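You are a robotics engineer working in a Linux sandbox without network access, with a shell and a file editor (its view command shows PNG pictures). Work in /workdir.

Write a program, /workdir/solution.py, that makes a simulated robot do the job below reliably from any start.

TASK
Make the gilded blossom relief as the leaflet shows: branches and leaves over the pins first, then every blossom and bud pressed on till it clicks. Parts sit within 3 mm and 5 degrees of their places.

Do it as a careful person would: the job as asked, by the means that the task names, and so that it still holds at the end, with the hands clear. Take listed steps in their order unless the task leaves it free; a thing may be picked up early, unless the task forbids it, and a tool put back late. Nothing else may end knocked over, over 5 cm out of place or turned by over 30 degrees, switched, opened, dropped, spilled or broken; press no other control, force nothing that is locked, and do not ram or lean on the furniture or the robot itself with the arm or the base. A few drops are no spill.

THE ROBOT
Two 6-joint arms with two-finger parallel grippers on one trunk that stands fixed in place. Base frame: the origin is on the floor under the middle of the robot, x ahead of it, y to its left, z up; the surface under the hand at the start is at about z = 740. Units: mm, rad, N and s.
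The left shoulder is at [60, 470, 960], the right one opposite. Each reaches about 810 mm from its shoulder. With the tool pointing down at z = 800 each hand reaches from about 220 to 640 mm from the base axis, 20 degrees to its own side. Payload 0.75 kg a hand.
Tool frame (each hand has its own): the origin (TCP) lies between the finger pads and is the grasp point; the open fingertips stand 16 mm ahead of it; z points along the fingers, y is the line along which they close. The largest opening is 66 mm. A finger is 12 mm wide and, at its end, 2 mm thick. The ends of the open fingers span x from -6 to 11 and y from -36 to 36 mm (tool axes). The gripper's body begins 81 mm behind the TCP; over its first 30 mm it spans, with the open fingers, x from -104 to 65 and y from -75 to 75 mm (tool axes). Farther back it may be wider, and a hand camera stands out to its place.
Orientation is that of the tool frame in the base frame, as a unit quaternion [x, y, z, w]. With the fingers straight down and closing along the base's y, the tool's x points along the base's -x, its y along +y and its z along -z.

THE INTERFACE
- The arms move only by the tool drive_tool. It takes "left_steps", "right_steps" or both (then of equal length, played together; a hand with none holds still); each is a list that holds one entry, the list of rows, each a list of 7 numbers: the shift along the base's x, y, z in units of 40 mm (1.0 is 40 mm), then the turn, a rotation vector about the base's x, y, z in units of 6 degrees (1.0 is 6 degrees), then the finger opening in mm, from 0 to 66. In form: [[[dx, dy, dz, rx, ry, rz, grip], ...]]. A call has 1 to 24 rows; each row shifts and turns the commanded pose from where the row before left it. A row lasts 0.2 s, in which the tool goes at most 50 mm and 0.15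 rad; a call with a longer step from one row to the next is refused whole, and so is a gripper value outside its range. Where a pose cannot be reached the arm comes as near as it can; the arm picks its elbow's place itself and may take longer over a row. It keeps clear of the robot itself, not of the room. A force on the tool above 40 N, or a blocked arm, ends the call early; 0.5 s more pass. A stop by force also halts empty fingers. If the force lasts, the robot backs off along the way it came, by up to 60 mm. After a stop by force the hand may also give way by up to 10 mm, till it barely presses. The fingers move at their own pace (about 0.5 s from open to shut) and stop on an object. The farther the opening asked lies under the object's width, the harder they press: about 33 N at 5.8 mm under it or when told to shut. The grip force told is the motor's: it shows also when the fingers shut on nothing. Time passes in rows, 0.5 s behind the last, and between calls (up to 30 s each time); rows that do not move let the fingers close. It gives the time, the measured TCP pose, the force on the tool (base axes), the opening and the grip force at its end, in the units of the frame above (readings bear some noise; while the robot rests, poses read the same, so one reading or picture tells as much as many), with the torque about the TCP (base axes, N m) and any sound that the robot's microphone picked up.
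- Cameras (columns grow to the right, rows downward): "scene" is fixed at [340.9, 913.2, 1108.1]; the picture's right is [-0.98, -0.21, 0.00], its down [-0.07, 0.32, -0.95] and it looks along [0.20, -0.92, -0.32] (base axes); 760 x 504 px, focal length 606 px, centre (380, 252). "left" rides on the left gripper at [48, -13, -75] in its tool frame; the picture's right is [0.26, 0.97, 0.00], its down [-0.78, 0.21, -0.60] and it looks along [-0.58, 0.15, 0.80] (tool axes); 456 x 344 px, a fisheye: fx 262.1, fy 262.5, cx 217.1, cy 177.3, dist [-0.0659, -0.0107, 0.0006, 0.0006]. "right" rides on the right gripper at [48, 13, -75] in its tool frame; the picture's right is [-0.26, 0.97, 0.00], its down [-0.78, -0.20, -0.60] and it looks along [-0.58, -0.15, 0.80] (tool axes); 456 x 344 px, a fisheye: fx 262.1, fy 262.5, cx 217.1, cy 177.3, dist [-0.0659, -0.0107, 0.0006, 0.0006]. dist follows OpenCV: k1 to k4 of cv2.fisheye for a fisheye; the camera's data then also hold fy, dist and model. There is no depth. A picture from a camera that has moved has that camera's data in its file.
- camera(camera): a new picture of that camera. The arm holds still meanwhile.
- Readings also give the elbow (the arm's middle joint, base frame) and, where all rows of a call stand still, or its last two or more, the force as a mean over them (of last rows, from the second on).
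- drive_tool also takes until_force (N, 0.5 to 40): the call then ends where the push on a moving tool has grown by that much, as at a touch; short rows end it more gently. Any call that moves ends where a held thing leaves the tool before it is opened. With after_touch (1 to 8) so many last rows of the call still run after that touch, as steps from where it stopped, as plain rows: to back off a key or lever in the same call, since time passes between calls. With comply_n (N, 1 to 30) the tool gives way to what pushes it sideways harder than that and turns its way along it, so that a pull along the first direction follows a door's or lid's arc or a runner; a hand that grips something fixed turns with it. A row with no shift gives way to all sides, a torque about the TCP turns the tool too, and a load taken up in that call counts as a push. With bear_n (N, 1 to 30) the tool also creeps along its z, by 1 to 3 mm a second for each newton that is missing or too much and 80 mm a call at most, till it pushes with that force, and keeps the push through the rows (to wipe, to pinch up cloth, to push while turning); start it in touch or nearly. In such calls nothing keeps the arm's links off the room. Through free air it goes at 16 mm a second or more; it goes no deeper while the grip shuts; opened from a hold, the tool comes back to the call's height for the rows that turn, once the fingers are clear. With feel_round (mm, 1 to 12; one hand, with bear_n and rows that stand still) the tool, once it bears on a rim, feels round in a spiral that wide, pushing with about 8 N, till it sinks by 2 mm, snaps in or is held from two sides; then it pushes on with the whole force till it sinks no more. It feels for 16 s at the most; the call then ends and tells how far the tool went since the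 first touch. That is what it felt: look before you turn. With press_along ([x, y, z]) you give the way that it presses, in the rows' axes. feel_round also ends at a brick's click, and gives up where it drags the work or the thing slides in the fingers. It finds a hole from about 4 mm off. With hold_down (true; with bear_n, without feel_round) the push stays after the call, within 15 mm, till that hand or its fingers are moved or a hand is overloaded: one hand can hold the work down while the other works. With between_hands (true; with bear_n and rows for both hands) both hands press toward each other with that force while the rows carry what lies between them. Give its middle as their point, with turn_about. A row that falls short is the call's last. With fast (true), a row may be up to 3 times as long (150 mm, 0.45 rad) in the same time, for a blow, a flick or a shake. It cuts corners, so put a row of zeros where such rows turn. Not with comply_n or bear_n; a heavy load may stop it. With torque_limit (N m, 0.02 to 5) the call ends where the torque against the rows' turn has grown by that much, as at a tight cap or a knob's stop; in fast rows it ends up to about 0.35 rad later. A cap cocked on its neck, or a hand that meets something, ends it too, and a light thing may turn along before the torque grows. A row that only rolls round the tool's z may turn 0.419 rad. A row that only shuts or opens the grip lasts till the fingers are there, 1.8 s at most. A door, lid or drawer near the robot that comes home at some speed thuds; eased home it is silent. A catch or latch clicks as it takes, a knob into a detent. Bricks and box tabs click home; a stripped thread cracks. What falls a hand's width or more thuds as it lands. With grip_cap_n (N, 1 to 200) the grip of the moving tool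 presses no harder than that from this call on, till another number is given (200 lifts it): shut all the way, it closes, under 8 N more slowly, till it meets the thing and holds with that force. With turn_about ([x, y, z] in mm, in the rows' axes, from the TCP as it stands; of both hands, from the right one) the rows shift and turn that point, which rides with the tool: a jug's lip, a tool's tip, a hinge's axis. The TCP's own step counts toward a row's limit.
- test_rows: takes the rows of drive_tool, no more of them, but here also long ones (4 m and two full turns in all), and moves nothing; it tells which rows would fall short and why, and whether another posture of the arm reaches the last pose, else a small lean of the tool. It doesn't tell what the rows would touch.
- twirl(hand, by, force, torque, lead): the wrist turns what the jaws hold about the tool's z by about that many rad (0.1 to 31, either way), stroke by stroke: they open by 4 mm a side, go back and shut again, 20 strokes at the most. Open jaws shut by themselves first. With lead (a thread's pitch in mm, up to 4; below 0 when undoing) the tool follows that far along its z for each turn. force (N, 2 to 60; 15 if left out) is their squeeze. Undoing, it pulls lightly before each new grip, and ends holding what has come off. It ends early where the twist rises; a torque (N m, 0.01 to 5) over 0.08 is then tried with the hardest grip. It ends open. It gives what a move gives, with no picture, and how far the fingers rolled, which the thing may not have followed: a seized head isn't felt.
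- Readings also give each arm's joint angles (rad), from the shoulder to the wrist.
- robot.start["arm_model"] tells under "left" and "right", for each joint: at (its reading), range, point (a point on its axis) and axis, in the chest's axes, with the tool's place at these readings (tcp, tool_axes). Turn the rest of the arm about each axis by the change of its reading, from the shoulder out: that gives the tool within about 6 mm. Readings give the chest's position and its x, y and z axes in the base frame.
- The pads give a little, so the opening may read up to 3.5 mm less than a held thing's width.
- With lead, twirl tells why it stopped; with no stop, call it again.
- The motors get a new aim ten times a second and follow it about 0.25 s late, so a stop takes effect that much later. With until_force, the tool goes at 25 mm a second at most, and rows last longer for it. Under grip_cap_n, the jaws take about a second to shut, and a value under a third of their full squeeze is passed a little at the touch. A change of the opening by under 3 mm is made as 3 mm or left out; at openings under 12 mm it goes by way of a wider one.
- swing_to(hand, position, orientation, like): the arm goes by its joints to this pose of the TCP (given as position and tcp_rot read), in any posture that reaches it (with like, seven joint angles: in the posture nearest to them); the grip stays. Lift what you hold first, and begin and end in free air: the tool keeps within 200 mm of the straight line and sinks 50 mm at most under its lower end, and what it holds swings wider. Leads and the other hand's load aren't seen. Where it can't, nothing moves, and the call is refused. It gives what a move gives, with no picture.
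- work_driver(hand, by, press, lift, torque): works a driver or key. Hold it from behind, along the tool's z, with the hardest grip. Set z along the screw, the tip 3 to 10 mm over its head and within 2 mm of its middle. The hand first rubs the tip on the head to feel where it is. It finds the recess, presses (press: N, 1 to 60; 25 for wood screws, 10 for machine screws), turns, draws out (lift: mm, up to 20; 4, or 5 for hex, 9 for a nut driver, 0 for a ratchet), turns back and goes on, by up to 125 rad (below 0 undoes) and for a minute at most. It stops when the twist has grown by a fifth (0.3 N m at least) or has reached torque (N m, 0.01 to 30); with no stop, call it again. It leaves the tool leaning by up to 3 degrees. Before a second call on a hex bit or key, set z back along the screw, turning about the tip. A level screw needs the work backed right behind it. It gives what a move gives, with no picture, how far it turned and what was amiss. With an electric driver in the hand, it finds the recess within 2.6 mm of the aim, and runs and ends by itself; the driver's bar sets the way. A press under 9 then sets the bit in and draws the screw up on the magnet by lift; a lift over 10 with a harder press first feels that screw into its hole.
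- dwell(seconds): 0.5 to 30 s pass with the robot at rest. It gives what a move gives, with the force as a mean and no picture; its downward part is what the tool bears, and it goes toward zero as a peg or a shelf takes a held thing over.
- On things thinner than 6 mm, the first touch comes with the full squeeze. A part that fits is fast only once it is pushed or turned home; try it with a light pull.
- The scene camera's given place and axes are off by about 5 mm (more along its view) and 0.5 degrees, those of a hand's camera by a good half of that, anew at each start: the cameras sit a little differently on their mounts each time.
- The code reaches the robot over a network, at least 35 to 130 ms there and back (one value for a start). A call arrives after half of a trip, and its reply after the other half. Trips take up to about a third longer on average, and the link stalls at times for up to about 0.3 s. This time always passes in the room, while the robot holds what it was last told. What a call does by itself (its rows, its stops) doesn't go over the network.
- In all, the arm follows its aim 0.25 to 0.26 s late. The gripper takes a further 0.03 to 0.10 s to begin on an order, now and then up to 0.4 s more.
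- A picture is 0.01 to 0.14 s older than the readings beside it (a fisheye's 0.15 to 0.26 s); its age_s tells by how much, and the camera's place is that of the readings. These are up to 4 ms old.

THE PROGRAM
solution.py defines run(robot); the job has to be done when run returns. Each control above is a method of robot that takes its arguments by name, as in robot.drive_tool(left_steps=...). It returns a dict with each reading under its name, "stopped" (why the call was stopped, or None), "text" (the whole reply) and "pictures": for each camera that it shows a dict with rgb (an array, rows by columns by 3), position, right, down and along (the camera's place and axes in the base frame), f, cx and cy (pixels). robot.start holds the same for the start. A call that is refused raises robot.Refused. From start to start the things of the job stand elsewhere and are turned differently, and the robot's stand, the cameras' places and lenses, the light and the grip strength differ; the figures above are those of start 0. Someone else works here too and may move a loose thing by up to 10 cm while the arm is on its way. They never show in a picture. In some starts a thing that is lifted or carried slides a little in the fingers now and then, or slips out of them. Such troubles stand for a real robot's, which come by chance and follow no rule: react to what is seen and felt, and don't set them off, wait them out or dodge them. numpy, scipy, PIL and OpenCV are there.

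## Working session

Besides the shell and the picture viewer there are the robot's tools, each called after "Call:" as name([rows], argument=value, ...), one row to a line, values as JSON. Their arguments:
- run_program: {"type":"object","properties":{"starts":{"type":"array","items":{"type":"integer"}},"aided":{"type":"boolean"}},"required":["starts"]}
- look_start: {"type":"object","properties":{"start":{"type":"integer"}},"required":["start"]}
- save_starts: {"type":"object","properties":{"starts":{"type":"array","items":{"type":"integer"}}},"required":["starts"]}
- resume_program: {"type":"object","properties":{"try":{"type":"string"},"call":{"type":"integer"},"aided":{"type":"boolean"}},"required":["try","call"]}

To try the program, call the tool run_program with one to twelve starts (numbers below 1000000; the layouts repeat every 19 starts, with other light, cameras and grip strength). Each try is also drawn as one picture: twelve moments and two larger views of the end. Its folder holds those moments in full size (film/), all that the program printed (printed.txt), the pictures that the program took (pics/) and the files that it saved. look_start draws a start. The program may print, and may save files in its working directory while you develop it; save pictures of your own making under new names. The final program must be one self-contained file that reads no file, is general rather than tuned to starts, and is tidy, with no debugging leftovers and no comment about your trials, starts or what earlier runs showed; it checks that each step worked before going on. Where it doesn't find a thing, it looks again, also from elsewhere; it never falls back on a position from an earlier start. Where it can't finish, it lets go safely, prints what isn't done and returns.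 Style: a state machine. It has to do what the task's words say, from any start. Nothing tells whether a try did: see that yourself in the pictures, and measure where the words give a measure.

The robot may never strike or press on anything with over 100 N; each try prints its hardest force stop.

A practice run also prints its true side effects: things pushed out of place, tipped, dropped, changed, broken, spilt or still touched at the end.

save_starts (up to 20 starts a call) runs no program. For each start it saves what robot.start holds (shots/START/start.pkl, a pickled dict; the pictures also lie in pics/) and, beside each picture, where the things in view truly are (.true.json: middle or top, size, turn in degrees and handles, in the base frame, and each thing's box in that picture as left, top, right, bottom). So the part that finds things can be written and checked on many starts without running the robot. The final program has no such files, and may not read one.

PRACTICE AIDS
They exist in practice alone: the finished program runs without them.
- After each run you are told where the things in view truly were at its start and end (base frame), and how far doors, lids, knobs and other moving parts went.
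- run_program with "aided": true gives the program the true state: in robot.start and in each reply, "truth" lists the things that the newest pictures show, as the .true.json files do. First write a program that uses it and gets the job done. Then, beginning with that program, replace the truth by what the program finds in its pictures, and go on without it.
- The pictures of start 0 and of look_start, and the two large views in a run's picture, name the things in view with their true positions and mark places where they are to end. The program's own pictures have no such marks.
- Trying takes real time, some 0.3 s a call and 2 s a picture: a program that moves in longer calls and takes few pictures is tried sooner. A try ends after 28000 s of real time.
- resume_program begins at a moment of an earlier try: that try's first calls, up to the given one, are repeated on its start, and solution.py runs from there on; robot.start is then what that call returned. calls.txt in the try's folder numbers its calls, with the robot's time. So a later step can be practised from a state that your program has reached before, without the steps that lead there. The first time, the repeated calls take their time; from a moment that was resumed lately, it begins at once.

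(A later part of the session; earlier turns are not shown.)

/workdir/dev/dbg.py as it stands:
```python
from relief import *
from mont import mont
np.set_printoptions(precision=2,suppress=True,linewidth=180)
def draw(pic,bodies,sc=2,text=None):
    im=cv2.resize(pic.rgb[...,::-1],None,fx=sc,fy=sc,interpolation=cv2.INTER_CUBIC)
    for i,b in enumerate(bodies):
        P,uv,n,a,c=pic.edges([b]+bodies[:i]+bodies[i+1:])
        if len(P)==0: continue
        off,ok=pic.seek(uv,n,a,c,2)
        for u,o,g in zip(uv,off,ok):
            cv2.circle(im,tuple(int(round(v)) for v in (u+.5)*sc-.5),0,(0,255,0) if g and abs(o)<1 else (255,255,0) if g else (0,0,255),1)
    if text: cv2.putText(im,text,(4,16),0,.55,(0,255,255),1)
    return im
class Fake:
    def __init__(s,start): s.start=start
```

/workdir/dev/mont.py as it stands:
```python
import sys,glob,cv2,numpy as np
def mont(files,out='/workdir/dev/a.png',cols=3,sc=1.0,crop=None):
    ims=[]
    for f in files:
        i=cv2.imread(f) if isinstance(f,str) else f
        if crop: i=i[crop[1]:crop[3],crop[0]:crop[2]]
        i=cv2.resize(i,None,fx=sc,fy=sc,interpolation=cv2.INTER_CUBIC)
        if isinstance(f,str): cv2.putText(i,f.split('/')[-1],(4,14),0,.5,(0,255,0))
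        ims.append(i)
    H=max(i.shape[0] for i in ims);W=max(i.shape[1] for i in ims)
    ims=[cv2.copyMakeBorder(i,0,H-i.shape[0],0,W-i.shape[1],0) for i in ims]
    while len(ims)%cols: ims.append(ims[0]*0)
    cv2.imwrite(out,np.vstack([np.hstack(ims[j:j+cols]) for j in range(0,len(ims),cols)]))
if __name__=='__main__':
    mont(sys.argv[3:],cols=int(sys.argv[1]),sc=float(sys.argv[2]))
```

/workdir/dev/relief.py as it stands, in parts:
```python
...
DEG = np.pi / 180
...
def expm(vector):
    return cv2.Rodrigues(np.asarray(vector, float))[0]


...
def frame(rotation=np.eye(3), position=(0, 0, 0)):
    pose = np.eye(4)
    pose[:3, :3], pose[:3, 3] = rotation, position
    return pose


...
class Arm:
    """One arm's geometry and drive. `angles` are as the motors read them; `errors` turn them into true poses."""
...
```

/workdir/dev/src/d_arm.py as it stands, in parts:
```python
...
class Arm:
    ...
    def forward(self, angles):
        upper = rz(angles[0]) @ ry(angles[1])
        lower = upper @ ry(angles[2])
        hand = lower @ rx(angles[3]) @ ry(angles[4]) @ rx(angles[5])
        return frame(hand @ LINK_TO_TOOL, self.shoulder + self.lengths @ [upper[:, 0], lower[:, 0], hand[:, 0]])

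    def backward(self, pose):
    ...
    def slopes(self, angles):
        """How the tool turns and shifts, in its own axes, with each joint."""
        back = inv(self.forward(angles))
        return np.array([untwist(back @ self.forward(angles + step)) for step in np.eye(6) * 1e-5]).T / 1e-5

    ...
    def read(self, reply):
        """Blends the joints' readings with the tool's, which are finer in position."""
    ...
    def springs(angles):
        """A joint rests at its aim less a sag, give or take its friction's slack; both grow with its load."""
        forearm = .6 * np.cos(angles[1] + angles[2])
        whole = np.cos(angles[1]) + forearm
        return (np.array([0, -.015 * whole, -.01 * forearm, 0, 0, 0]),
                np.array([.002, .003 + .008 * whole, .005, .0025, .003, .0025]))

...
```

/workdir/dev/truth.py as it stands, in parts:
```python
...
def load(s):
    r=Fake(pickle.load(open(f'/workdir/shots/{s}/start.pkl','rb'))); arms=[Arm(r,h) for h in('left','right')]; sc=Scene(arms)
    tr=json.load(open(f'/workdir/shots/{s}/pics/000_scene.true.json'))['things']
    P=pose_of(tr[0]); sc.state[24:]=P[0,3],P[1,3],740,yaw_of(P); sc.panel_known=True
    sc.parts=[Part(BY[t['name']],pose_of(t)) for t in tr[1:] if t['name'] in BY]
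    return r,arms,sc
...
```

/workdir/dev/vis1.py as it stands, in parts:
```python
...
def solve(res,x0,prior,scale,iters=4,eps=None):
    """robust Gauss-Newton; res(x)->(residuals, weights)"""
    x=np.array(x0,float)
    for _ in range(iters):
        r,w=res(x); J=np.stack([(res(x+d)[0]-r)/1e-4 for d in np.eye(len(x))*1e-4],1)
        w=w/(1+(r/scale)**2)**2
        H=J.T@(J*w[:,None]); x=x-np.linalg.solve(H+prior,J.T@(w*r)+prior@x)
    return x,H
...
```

View /workdir/start0/pics/000_scene.png

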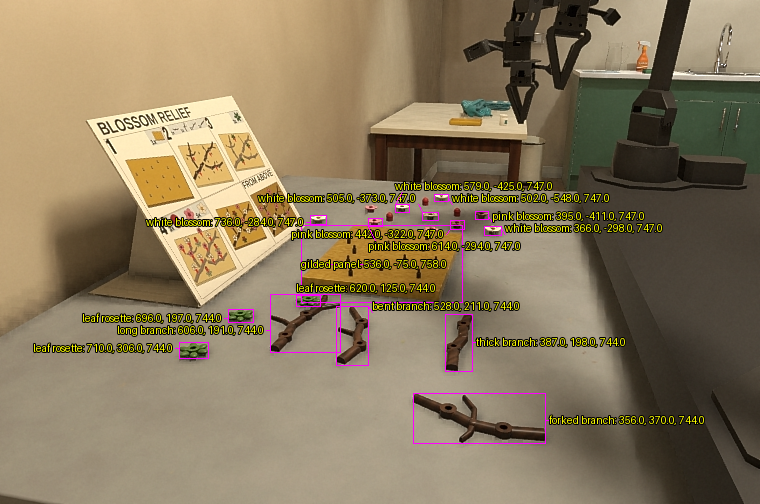

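```bash
cd /workdir/dev; cat > stiff.py <<'E'
import pickle,sys
from dbg import *
for run,side in (('016_start7','right'),('010_start7','left')):
    log=pickle.load(open(f'/workdir/runs/{run}/log.pkl','rb'))
    a=Arm(Fake(log[0][2]),side); prev=None; D=[]; cmd=a.forward(a.aim)
    for name,k,r in log[1:]:
        if name!='drive_tool' or side+'_steps' not in k: continue
        rows=np.array(k[side+'_steps'][0]); c0=a.backward(cmd)
        for row in rows: cmd=frame(expm(row[3:6]*6*DEG)@cmd[:3,:3],cmd[:3,3]+row[:3]*40)
        a.read(r); T=a.forward(a.angles); J=a.slopes(a.angles)
        tau=J[:3].T@(T[:3,:3].T@r[side+'_ft_torque'])+J[3:].T@(T[:3,:3].T@a.force)/1000
        bad=r['stopped'] or 'bear_n' in k or 'out of reach' in r['text']
        if bad: cmd=T; prev=None; continue
        lag=a.backward(cmd)-a.angles
        if prev is not None and len(rows)<=3: D.append(np.r_[lag-prev[0],tau-prev[1]])
        prev=lag,tau
    D=np.array(D); print(run,len(D))
    for j in range(6):
        x,y=D[:,j],D[:,6+j]; k=-(x@y)/(x@x); print(j,'k %.1f Nm/rad'%k,'sd lag %.4f'%x.std(),'res %.3f of %.3f'%((y+k*x).std(),y.std()))
E
python3 stiff.py; sed -n 150,260p ../runs/016_start7/printed.txt | cut -c1-170
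```

```text
016_start7 192
0 k 49.2 Nm/rad sd lag 0.0031 res 0.450 of 0.475
1 k 121.8 Nm/rad sd lag 0.0107 res 1.293 of 1.836
2 k 146.0 Nm/rad sd lag 0.0070 res 1.101 of 1.504
3 k 9.2 Nm/rad sd lag 0.0032 res 0.113 of 0.117
4 k -8.6 Nm/rad sd lag 0.0049 res 0.870 of 0.871
5 k -0.1 Nm/rad sd lag 0.0037 res 0.043 of 0.043
010_start7 143
0 k 53.0 Nm/rad sd lag 0.0036 res 0.394 of 0.437
1 k 73.4 Nm/rad sd lag 0.0123 res 1.192 of 1.499
2 k 180.0 Nm/rad sd lag 0.0062 res 1.195 of 1.636
3 k 4.7 Nm/rad sd lag 0.0046 res 0.151 of 0.152
4 k -2.7 Nm/rad sd lag 0.0051 res 0.917 of 0.918
5 k 0.5 Nm/rad sd lag 0.0052 res 0.059 of 0.059
  grip 156 27.4 29.8
  go 157 miss [2.95 1.28 4.14] [ 0.14  0.49 -0.17] F [-0.4 -0.3 -5.2] w 27.4
 held 0.7 118 d [-0.26 -0.33 -0.2 ] [-0.88  1.45  0.8 ] sd [0.41 0.5  0.3  0.37 0.22 0.38]
  travel 160 miss [ 2.59 -2.07 -0.52] [-0.12  0.35 -0.03] F [-6.1 -6.4  0.4] w 27.4
 held 0.61 101 d [ 0.28 -0.07  0.44] [-0.16  0.09  0.08] sd [0.51 0.59 0.32 0.45 0.24 0.46]
 panel 0.86 284 local [0.28 0.28 0.23] [-2.12  1.73  0.27] [475.01  30.07 740.41 -88.08] [ 0.26  0.18 -0.37 -1.42 -0.23  0.7 ]
   settle 163 [-0.6 -1.5 -2.3]
   settle 164 [-0.6  0.4 -0.2]
 held 0.6 102 d [-0.78  0.51 -0.27] [-0.14 -0.02  0.16] sd [0.49 0.52 0.28 0.39 0.23 0.4 ]
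 panel 0.83 271 local [0.25 0.07 0.32] [-1.06  1.31 -0.81] [474.75  29.31 738.16 -88.06] [ 0.26  0.15 -0.06 -1.43 -0.42  0.79]
   settle 168 [-0.8 -0.3 -0.2] [-0.6 -0.1 -0.3]
   at  168 [ 1.43 -1.68 38.76] [-0.79  0.17 -0.41] F [2.1 1.4 1.7] 27.4
   at 35 169 [ 2.62 -1.63 38.57] [-0.86 -0.15 -0.44] F [ 2.2  1.1 10. ] 27.4
   #170 drive_tool None ['the right tool went since the first touch: [0.2, 0.6, -1.4]']
   at felt 17s 170 [ 3.67 -1.48 36.95] [-1.03 -1.88  0.56] F [2.4 2.9 6.2] 27.4
  grip 172 37.4 0.0
  go 173 miss [5.46 6.82 7.97] [0.45 1.84 0.41] F [ 1.   1.1 -4.5] w 37.4
  grip 174 66.0 0.1
 panel 0.8 403 local [0.28 0.15 0.26] [-1.68  0.96  0.5 ] [474.52  29.14 737.4  -88.04] [ 0.28  0.11  0.08 -1.44 -0.49  0.83]
result 0.12 [-9.38 -2.02  3.57  3.23  0.92 13.27] [2.59 1.64 4.57 0.96 0.99 1.75]
== white blossom at (-105, -70) inf [ 414.17 -207.56] 0.0
== white blossom at (-75, 55) inf [ 414.17 -207.56] 0.0
== white blossom at (-45, -35) 10.109291380588706 [ 522.99 -257.45] 25.0
  travel 177 miss [0.12 2.47 1.98] [0.29 0.69 0.62] F [ 6.8  3.1 -2.4] w 66.0
  refit 0.98 158 [-3.79  0.58 -2.28] [0.15 0.1  0.26]
   settle 180 [ 0.5  0.9 -1.6]
  refit 0.91 176 [-0.4  -0.03 -0.67] [0.16 0.1  0.16]
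   settle 184 [2.  2.1 0.3] [ 0.1 -0.6 -0.1]
   settle 187 [ 0.9 -0.8 -0.1] [ 0.9 -0.8  0.9] [-1.6  0.4 -0.9]
  grip 188 32.2 29.0
  go 189 miss [-0.76  1.45  3.12] [0.21 0.37 0.17] F [ 1.4 -0.3 -3.9] w 32.2
 held 0.26 52 d [-1.68  0.39  4.04] [ 1.72 -2.17 -0.5 ] sd [1.68 0.7  0.58 0.62 0.42 0.44]
  travel 192 miss [ 4.03 -0.83 -0.53] [ 0.05 -0.32 -0.42] F [ -7.8 -11.8   0.1] w 32.2
 held 0.48 95 d [ 2.2  -1.5  -4.26] [-0.06  0.71  0.3 ] sd [0.5  0.43 0.5  0.53 0.36 0.43]
 panel 0.87 429 local [0.19 0.22 0.18] [-1.76  1.33 -0.35] [474.36  30.73 738.36 -87.96] [ 0.41  0.3  -0.43 -1.4  -0.19  0.89]
   settle 195 [1.2 1.5 1.2]
   settle 196 [ 0.2 -0.3  0.1]
 held 0.51 100 d [ 0.61 -0.49  1.01] [-0.02  0.21  0.08] sd [0.43 0.37 0.4  0.46 0.29 0.37]
 panel 0.85 472 local [0.1  0.18 0.2 ] [-1.28  0.85 -0.5 ] [474.17  31.81 738.61 -87.89] [ 0.49  0.44 -0.78 -1.4   0.03  0.92]
   settle 202 [-0.9 -0.9 -1.2] [-0.3  0.1 -1. ] [-0.5 -0.3 -1.1] [-0.6 -0.4 -1. ]
   at  202 [-0.04 -1.37 39.52] [ 0.77 -0.37  0.92] F [-3.3 -6.9  0.9] 32.2
   at 35 203 [ 1.01 -0.95 36.84] [ 0.78 -0.69  0.9 ] F [0.5 0.5 2.1] 32.2
   #204 drive_tool stopped in row 2 (right hand): it sank and bears again, or is held from two sides; the commanded pose is now the measured one ['the right tool went sin
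   at felt 7s 204 [ 1.28 -0.06 28.14] [ 0.17 -3.2   1.34] F [-5.  -7.6  1.2] 32.2
  grip 206 42.1 0.0
  go 207 miss [ -3.45  -4.89 -11.08] [-0.28 -1.21  0.14] F [ 5.3  9.  -2.7] w 42.1
  grip 208 66.0 0.1
 panel 0.83 408 local [0.13 0.16 0.06] [-1.23  0.75 -0.15] [473.62  32.67 739.22 -87.81] [ 0.58  0.46 -0.9  -1.38  0.12  0.93]
result 0.96 [-0.21  0.09  0.79 -0.36  0.18  1.04] [0.39 0.39 0.24 0.22 0.16 0.29]
== white blossom at (25, -55) 3.400510690854575 [ 414.17 -207.56] 18.0
  travel 211 miss [-1.81 -1.73 -7.12] [-0.5  -0.8  -0.08] F [ 4.4  4.5 -3.1] w 66.0
  refit 0.95 146 [-2.68  1.97 -0.88] [0.14 0.09 0.28]
   settle 214 [-0.4 -1.2 -3.7]
  refit 0.97 189 [-0.16  0.1  -0.67] [0.13 0.09 0.17]
   settle 218 [-0.9 -0.6 -3.7] [1.2 0.3 0.8]
   settle 220 [2.3 1.  1.8] [ 0.4 -0.4 -0. ]
  grip 221 32.2 28.7
  go 222 miss [0.11 0.83 2.56] [-0.07  0.45 -0.08] F [-0.1  0.4 -4.6] w 32.2
 held 0.57 92 d [ 2.15  0.06 -0.35] [ 1.49  0.38 -0.15] sd [0.53 0.49 0.46 0.51 0.29 0.45]
  travel 225 miss [-0.56 -2.07 -1.4 ] [-0.09 -0.25  0.14] F [-6.4 -8.4  1.3] w 32.2
 held 0.45 75 d [-0.74 -0.29 -0.05] [-0.12 -0.08  0.13] sd [0.83 0.76 1.01 0.63 0.41 0.54]
 panel 0.57 386 local [0.18 0.16 0.11] [-1.34  1.45  0.32] [471.44  34.11 739.46 -87.6 ] [ 0.84  0.38 -0.79 -1.38  0.1   1.03]
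   settle 228 [-0.4  0.2 -0.9]
   settle 230 [-0.9 -0.9 -2.1] [0.2 0.6 0.9]
 held 0.54 97 d [-0.56 -2.81 -0.15] [ 0.81 -0.22 -0.31] sd [0.46 0.66 0.38 0.57 0.35 0.47]
 panel 0.55 402 local [0.03 0.09 0.06] [-0.66  0.8  -0.54] [469.03  35.79 739.08 -87.35] [ 1.12  0.37 -0.7  -1.36  0.05  1.12]
   settle 235 [0.4 0.  1.3] [0.  0.9 0.9] [-0.6 -0.2  0.3]
   at  235 [ 0.6  -2.93 38.17] [-0.25  0.11  0.2 ] F [-5.8 -8.3  0.8] 32.2
   at 35 236 [ 0.97 -2.91 35.88] [-0.19 -0.27  0.09] F [2.3 2.1 5.3] 32.2
   #237 drive_tool stopped in row 2 (right hand): it sank and bears again, or is held from two sides; the commanded pose is now the measured one ['the right tool went sin
   at felt 15s 237 [ 3.32 -0.53 28.76] [-0.34 -1.06  0.31] F [-2.2 -2.   0.7] 32.1
   at push 238 [ 3.81 -0.39 31.18] [-0.27 -0.87  0.21] F [ -8.1 -10.4   1.6] 32.1
   at push 239 [ 4.14 -0.6  30.43] [-0.3  -0.98  0.37] F [-3.2 -2.8  9.4] 32.1
   at push 240 [ 4.   -0.63 28.98] [-0.26 -1.16  0.4 ] F [-2.9 -2.6  9.5] 32.1
   at push 241 [ 3.99 -0.63 28.89] [-0.26 -1.16  0.4 ] F [-6.  -8.5 11. ] 32.1
   at push 242 [ 4.27 -0.59 28.79] [-0.26 -1.25  0.34] F [-7.7 -8.9 14.8] 32.1
   at push 243 [ 4.55 -0.63 28.69] [-0.26 -1.32  0.35] F [-10.7 -13.5  18.1] 32.1
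   at push 244 [ 5.91 -0.78 28.41] [-0.32 -1.71  0.36] F [ -8.5 -11.4  19.8] 32.1
  grip 246 42.1 0.0
  go 247 miss [-1.36 -2.57 -6.79] [-0.34 -0.75  0.16] F [ 1.   0.4 -3.4] w 42.1
  grip 248 66.0 0.0
 panel 0.64 584 local [0.28 0.26 0.09] [-2.15  1.87  0.47] [462.53  41.14 739.63 -86.64] [ 1.86  0.28 -0.69 -1.36  0.11  1.21]
result 0.94 [-0.2   0.15  0.55  0.38  0.09  2.17] [0.46 0.46 0.22 0.2  0.15 0.3 ]
== white blossom at (75, 50) 5.737015834128902 [ 653.32 -226.5 ] 25.0
  travel 251 miss [-3.42  0.65 -5.12] [-0.1  -0.76  0.44] F [-9.7 -3.1  1.5] w 66.0
  refit 0.23 36 [ 0.44  1.04 -0.11] [0.32 0.17 0.47]
   settle 256 [-0.  -2.7 -3.8] [-1.7 -0.7 -4. ] [-0.2 -0.  -0.2]
  refit 0.24 48 [ 0.45 -0.89  0.14] [0.39 0.18 0.4 ]
   settle 260 [1.9 0.3 0.7] [-0.1 -0.4  0.1]
   settle 261 [-0.3 -0.1  0.2]
  grip 262 0.0 22.9
  go 263 miss [0.47 1.32 3.31] [-0.41  0.14 -0.27] F [ 4.4  1.3 -3.6] w 0.0
 held 0.04 5 d [-0.53  0.01 -0.04] [ 0.32  1.71 -0.23] sd [4.48 4.5  5.69 1.58 1.47 1.67]
  travel 266 miss [ 0.32 -1.96 -1.03] [ 0.46 -0.02 -0.08] F [10.3  8.7 -2.1] w 0.0
 held 0.07 7 d [ 0.88 -0.03 -2.09] [1.75 0.64 0.88] sd [4.1  3.68 3.59 2.13 1.25 1.64]
 panel 0.94 441 local [0.37 0.23 0.12] [-1.91  1.79 -0.69] [451.64  50.73 740.5  -85.2 ] [ 3.12  0.3  -0.75 -1.42  0.15  1.18]
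   settle 269 [-0.7 -0.7 -3.8]
   settle 270 [-0.1 -0.2 -0.3]
 held 0.08 10 d [-2.46  3.56  3.2 ] [-1.35  2.39 -1.75] sd [3.05 0.85 4.   1.53 1.52 1.55]
 panel 0.83 397 local [0.27 0.12 0.07] [-1.38  1.02 -1.26] [442.77  58.32 740.41 -84.1 ] [ 4.14  0.34 -0.72 -1.45  0.11  1.16]
   settle 275 [-0.2  2.7  4.4] [1.3 0.5 1.3] [-0.1 -0.2 -0.2]
   at  275 [ 0.28  0.04 38.7 ] [ 0.22  0.15 -0.1 ] F [-3.  -2.4 -1.1] 0.0
   at 35 276 [ 2.03 -0.51 37.3 ] [-0.05 -0.77 -0.14] F [ 5.3  3.8 -0.8] 0.0
   #277 drive_tool None ['the right tool went since the first touch: [0.3, -3.1, -0.1]']
   at felt 19s 277 [ 3.11 -4.12 17.71] [-0.35 -3.31  0.16] F [7.2 7.6 8.5] 0.0
   at push 278 [ 2.31 -4.12 17.83] [-0.31 -2.9   0.16] F [-3.9 -2.9  8.6] 0.0
   at push 279 [ 2.51 -4.21 17.56] [-0.39 -2.88  0.23] F [-6.6 -5.  13.6] 0.0
   at push 280 [ 3.87 -4.78 17.88] [-0.44 -3.03  0.14] F [-8.  -6.6 14.1] 0.0
   at push 281 [ 4.51 -4.95 17.92] [-0.49 -3.22  0.13] F [-6.9 -5.  15.6] 0.0
   at push 282 [ 6.09 -5.44 17.69] [-0.61 -3.54  0.13] F [-6.1 -5.7 17.9] 0.0
   at push 283 [ 6.98 -5.92 17.64] [-0.68 -3.78  0.09] F [-9.5 -7.7 20.5] 0.0
```

```bash
cd /workdir/dev; cat > stiff2.py <<'E'
import pickle,sys
from dbg import *
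run,side='016_start7','right'
log=pickle.load(open(f'/workdir/runs/{run}/log.pkl','rb'))
a=Arm(Fake(log[0][2]),side); cmd=a.forward(a.aim); K=np.array([43,265,227,10,37,10.4])
for n,(name,k,r) in enumerate(log):
    if name!='drive_tool' or side+'_steps' not in k: continue
    rows=np.array(k[side+'_steps'][0])
    for row in rows: cmd=frame(expm(row[3:6]*6*DEG)@cmd[:3,:3],cmd[:3,3]+row[:3]*40)
    a.read(r); T=a.forward(a.angles); J=a.slopes(a.angles)
    if r['stopped']: cmd=T
    lag=a.backward(cmd)-a.angles
    Jb=np.vstack([T[:3,:3]@J[:3],T[:3,:3]@J[3:]/1000]); W=-np.linalg.solve(Jb.T,K*(lag-a.springs(a.angles)[0]))
    if 128<n<143 or 234<n<247: print(n,'lag',lag*1000,'model F',W[3:],'T',W[:3],'read',a.force,np.array(r[side+'_ft_torque']))
E
python3 stiff2.py; cd ../runs/016_start7; ls v*.png | wc -l; python3 ../../dev/mont.py 3 0.66 v25.png v26.png v27.png v31.png v32.png v33.png v37.png v38.png v39.png
```

```text
129 lag [-2.53  9.19 -0.68 12.49 -3.84 -4.76] model F [-15.72 -17.91  14.2 ] T [ 2.28 -2.03  0.14] read [-6.9 -7.9  1.1] [ 0.11 -0.07  0.08]
130 lag [-1.51 10.62 -6.82 12.67  0.2  -4.05] model F [-24.3  -28.28  14.08] T [ 4.29 -3.69  0.37] read [-6.3 -7.5  1.3] [ 0.12 -0.1   0.  ]
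131 lag [-0.09  7.46 -1.93 12.79 -2.63 -5.2 ] model F [-16.29 -18.87  13.18] T [ 2.55 -2.23  0.18] read [-5.7 -8.2  1.9] [ 0.08 -0.04  0.01]
132 lag [-0.15  9.26 10.57 11.54 -5.73 -5.83] model F [-2.26 -2.18 15.12] T [-0.7   0.54 -0.15] read [3.1 1.7 2.5] [-0.07  0.15 -0.02]
133 lag [ 0.  0. -0.  0.  0.  0.] model F [-7.91 -9.4  10.32] T [ 1.06 -0.71  0.17] read [-3.7 -2.9  2.5] [ 0.06 -0.14  0.01]
134 lag [ 2.41  7.71 -7.72 -2.38 -5.67  1.5 ] model F [-21.1  -25.41  14.02] T [ 3.58 -2.67  0.49] read [ -9.6 -11.8   3.1] [ 0.05 -0.12  0.03]
135 lag [  2.06   9.44   5.85  -3.17 -14.15   1.64] model F [-6.17 -7.57 15.87] T [0.02 0.34 0.14] read [-4.4 -5.4  5. ] [-0.12  0.1   0.  ]
136 lag [  1.99  15.01   5.06  -3.97 -18.77   2.64] model F [-10.24 -12.41  18.79] T [ 0.59 -0.06  0.23] read [-6.3 -7.1  7.1] [-0.19  0.2  -0.01]
137 lag [  1.78  18.62   4.73  -2.65 -15.51   1.7 ] model F [-13.27 -15.96  20.29] T [ 1.19 -0.57  0.28] read [-5.5 -7.  10.6] [-0.2   0.21 -0.02]
138 lag [  2.04  23.53   4.43  -3.33 -19.37   3.22] model F [-16.4  -19.75  22.88] T [ 1.6  -0.84  0.37] read [-11.3 -12.9  14.3] [-0.18  0.18 -0.08]
139 lag [  2.42  27.84   3.66  -3.53 -17.76   4.04] model F [-20.14 -24.28  24.85] T [ 2.31 -1.37  0.48] read [-13.  -15.6  16.4] [-0.14  0.16 -0.01]
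140 lag [  2.5   32.12   4.67  -3.95 -21.74   3.54] model F [-21.48 -25.82  27.18] T [ 2.31 -1.35  0.48] read [-15.6 -18.5  20. ] [-0.17  0.17 -0.05]
141 lag [ -0.71 -20.7   -4.48   7.01   5.14  -8.21] model F [-0.34  0.13  0.06] T [ 0.04 -0.31 -0.19] read [ 2.1  3.  -4. ] [ 0.15 -0.12  0.02]
142 lag [ -1.38 -19.49   0.37  10.18  -5.87  -8.9 ] model F [5.18 7.   1.52] T [-1.61  0.97 -0.42] read [ 0.5 -0.5 -3.5] [ 0.16 -0.03 -0.02]
235 lag [ 1.29 13.32 -8.5   1.59  5.29  2.8 ] model F [-25.06 -34.68  13.95] T [ 6.46 -4.42  0.66] read [-5.8 -8.3  0.8] [ 0.14 -0.1   0.05]
236 lag [ 1.74 14.31  2.61  0.36 -0.27  1.83] model F [-13.41 -18.67  16.11] T [ 3.11 -1.94  0.35] read [2.3 2.1 5.3] [-0.08  0.11 -0.04]
237 lag [ 0. -0.  0.  0. -0.  0.] model F [ -7.34 -10.16   9.94] T [ 1.63 -1.    0.18] read [-2.2 -2.   0.7] [ 0.17 -0.17  0.01]
238 lag [ 2.38  9.56 -9.96 -1.97 -2.73  2.01] model F [-23.14 -32.44  13.44] T [ 5.75 -3.82  0.61] read [ -8.1 -10.4   1.6] [ 0.06 -0.08  0.04]
239 lag [ -1.7    6.2    9.29  -1.98 -16.84   1.88] model F [-0.35 -0.19 14.57] T [-0.94  0.91 -0.03] read [-3.2 -2.8  9.4] [-0.31  0.18  0.01]
240 lag [ -1.02  12.03   2.8   -2.84 -12.82   2.82] model F [-10.74 -14.73  16.4 ] T [ 1.92 -1.08  0.26] read [-2.9 -2.6  9.5] [-0.21  0.1  -0.02]
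241 lag [  2.29  17.16   3.36  -4.36 -18.27   7.39] model F [-12.52 -17.77  19.12] T [ 2.27 -1.16  0.37] read [-6.  -8.5 11. ] [-0.21  0.19 -0.04]
242 lag [  2.11  22.25   3.52  -4.28 -22.08   6.52] model F [-15.15 -21.31  21.67] T [ 2.74 -1.48  0.41] read [-7.7 -8.9 14.8] [-0.24  0.17 -0.05]
243 lag [  2.21  27.32   3.72  -4.7  -25.99   7.24] model F [-17.66 -24.79  24.22] T [ 3.2  -1.76  0.47] read [-10.7 -13.5  18.1] [-0.23  0.18  0.01]
244 lag [  2.11  32.01   2.91  -3.38 -23.09   6.3 ] model F [-21.54 -30.14  26.08] T [ 4.21 -2.48  0.56] read [ -8.5 -11.4  19.8] [-0.3   0.2  -0.03]
245 lag [  0.45 -21.97   3.54  -3.92 -12.15   5.11] model F [10.71 14.62  1.45] T [-3.2   2.43 -0.21] read [-2.9 -4.1 -2.2] [-0.03 -0.02  0.03]
246 lag [  0.56 -20.99   3.54  -5.65  -1.56   5.44] model F [ 9.3  12.53  1.12] T [-2.44  1.95 -0.12] read [ 3.3  4.7 -3.5] [-0.13  0.03 -0.02]
58
```

View /workdir/dev/a.png

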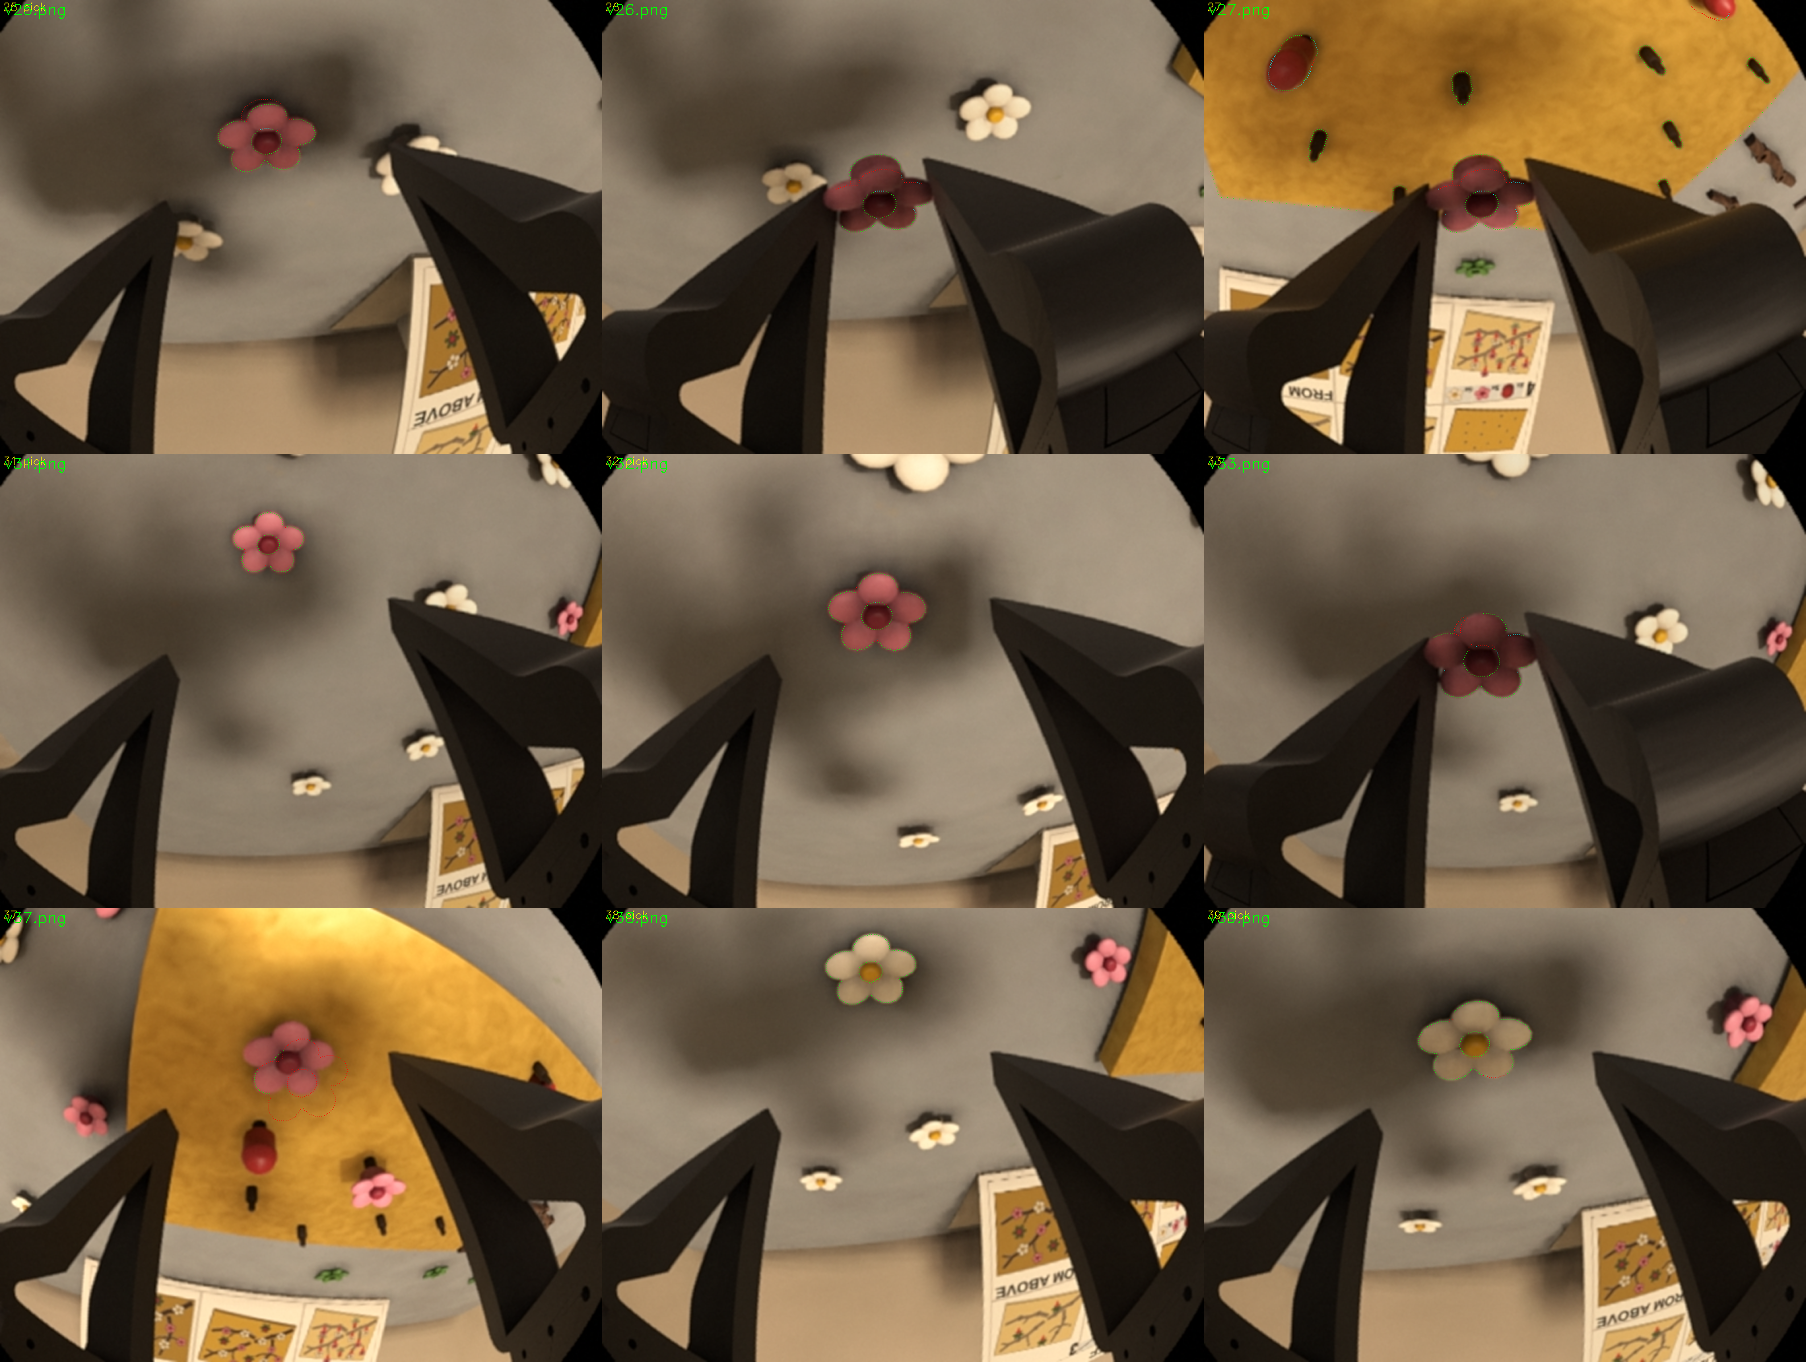

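```bash
cd /workdir/dev; python3 - <<'E'
from mont import mont
mont(['../runs/016_start7/v%02d.png'%k for k in (26,27,28,33,34,35,40,41,42,46,47,48)],cols=4,sc=1.6,crop=(290,190,560,400))
E
```

```text
(no output)
```

View /workdir/dev/a.png

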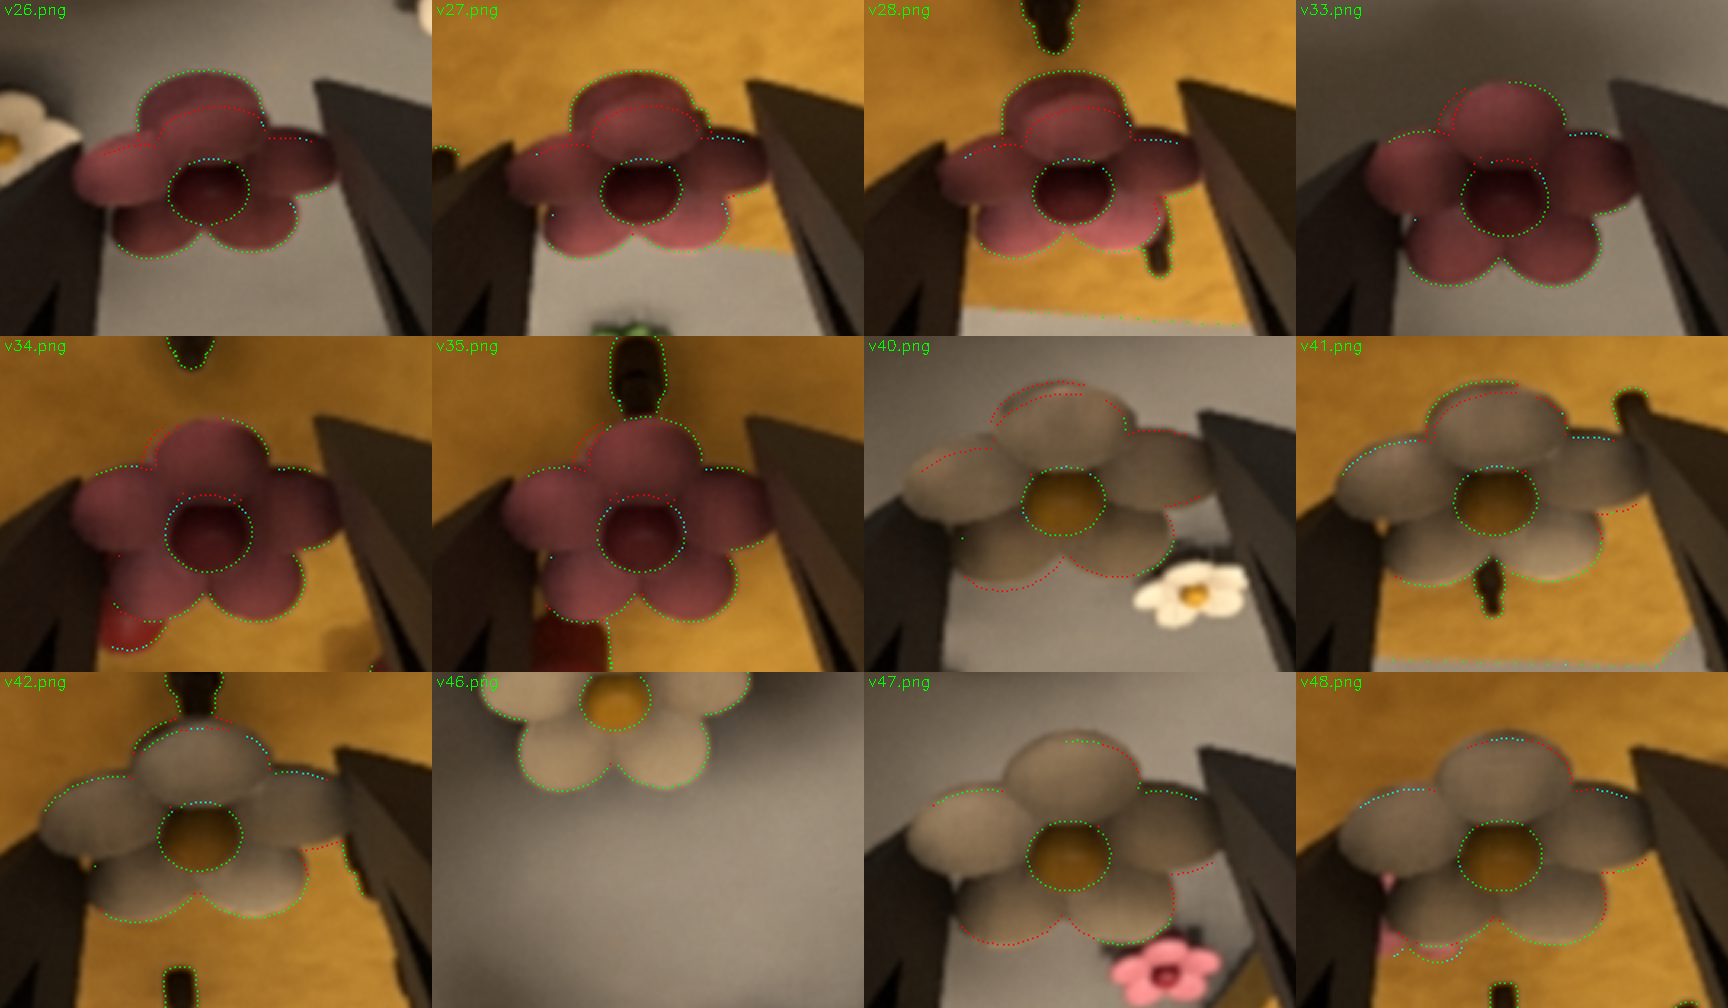

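```bash
cd /workdir/dev; python3 - <<'E'
import cv2,json,numpy as np,pickle
from mont import mont
o=[]
for s in (0,1,2,3):
    d=pickle.load(open(f'/workdir/shots/{s}/start.pkl','rb')); p=d['pictures']['scene']; print(s,d['chest position'],p['position'],d['arm_model']['left']['point'][:2])
    im=(255*(np.asarray(p['rgb'])[...,::-1]/255.)**.55).astype('u1').copy()
    R=np.array([p['right'],p['down'],p['along']]); f=lambda P:tuple(int(v) for v in (lambda c:c[:2]/c[2]*p['f']+[p['cx'],p['cy']])(R@(np.array(P)-p['position'])))
    for x,z,c in((150,830,(0,0,255)),(150,740,(0,255,0)),(200,740,(255,0,0))):
        for y in range(-600,601,40): cv2.circle(im,f((x,y,z)),1,c,-1)
    o.append(im)
mont(o,cols=2)
E
```

```text
0 [0.1, -0.1, 960.0] [ 340.9  913.2 1108.1] [[60.0, 470.0, -48.1], [60.0, 470.0, 0.0]]
1 [0.1, -0.0, 960.1] [  -36.8 -1038.   1459. ] [[60.0, 470.0, -48.0], [60.0, 470.0, 0.0]]
2 [0.2, 0.0, 960.2] [ 194.8 -890.  1069.3] [[60.0, 470.0, -48.0], [60.0, 470.0, 0.0]]
3 [0.1, 0.1, 959.8] [  219.7 -1208.7  1287.4] [[60.0, 470.0, -48.0], [60.0, 470.0, 0.0]]
```

View /workdir/dev/a.png

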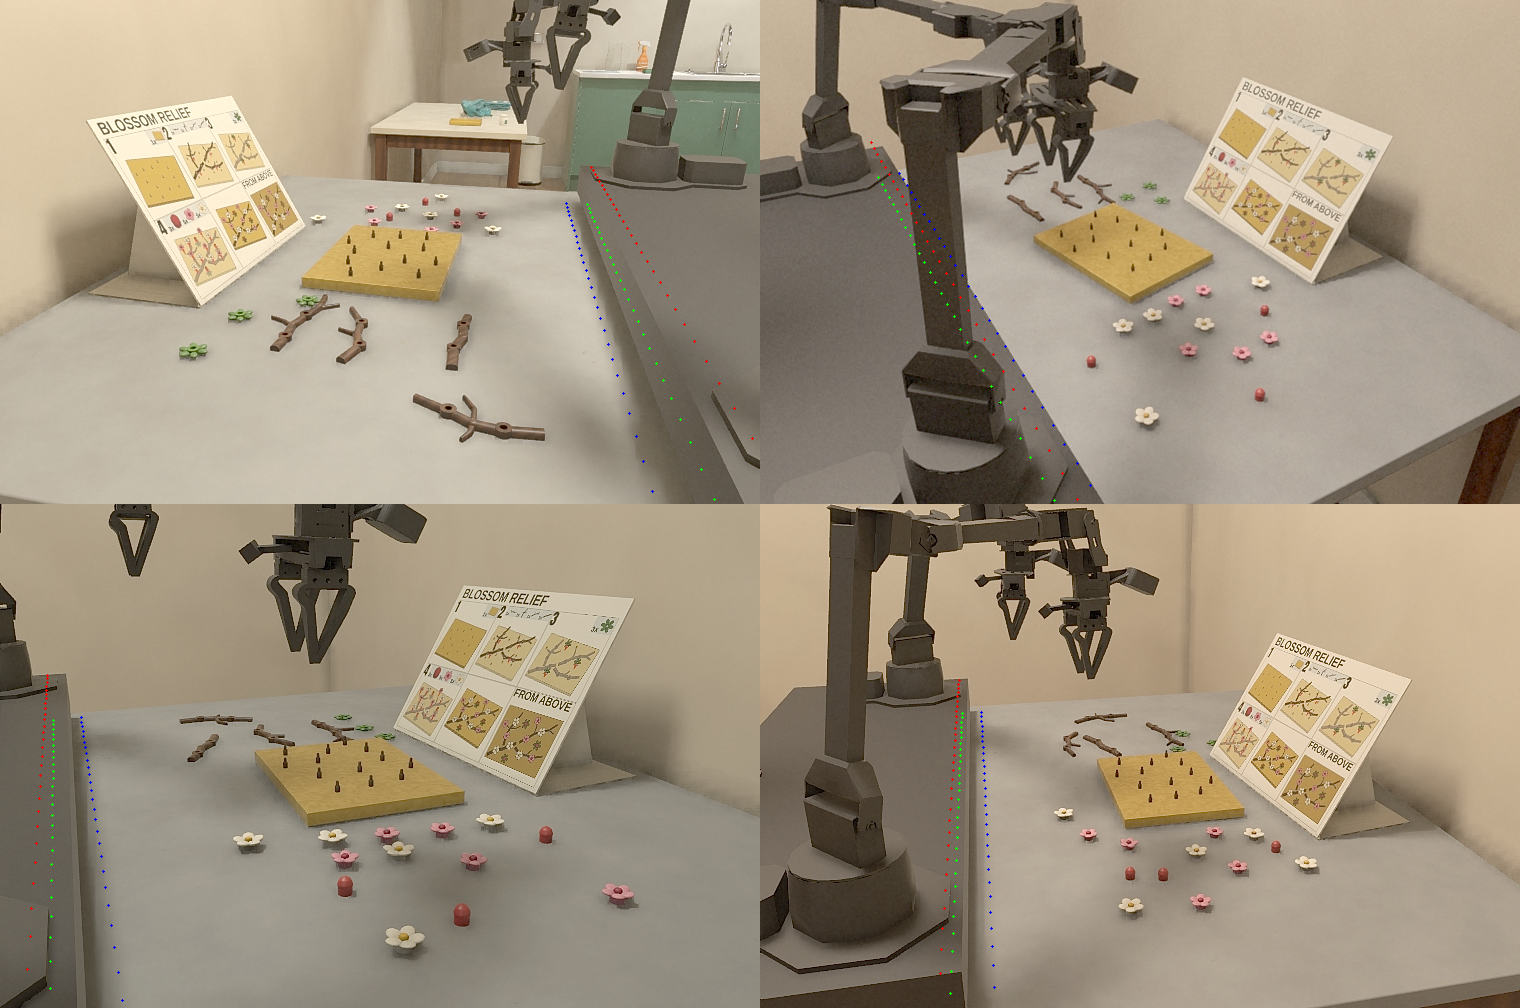

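```bash
cd /workdir/dev; python3 - <<'E'
import cv2,json,numpy as np,pickle
from mont import mont
o=[]
for s in range(19):
    d=pickle.load(open(f'/workdir/shots/{s}/start.pkl','rb')); p=d['pictures']['scene']
    R=np.array([p['right'],p['down'],p['along']]); u,_,vt=np.linalg.svd(R); R=u@vt
    # rectify onto plane z=830
    X,Y=np.meshgrid(np.arange(0,300,1.5),np.arange(-600,600,3.)); c=(np.stack([X,Y,X*0+830],-1)-p['position'])@R.T; uv=(c[...,:2]/c[...,2:]*p['f']+[p['cx'],p['cy']]).astype('f')
    im=cv2.remap((255*(np.asarray(p['rgb'])[...,::-1]/255.)**.55).astype('u1'),uv,None,cv2.INTER_LINEAR)
    for x in (150,180): im[::8,int(x/1.5)]=(0,0,255)
    cv2.putText(im,'%d %d %d'%(s,p['position'][0],p['position'][2]),(3,14),0,.5,(0,255,0)); o.append(im)
mont(o,cols=10)
E
```

```text
(no output)
```

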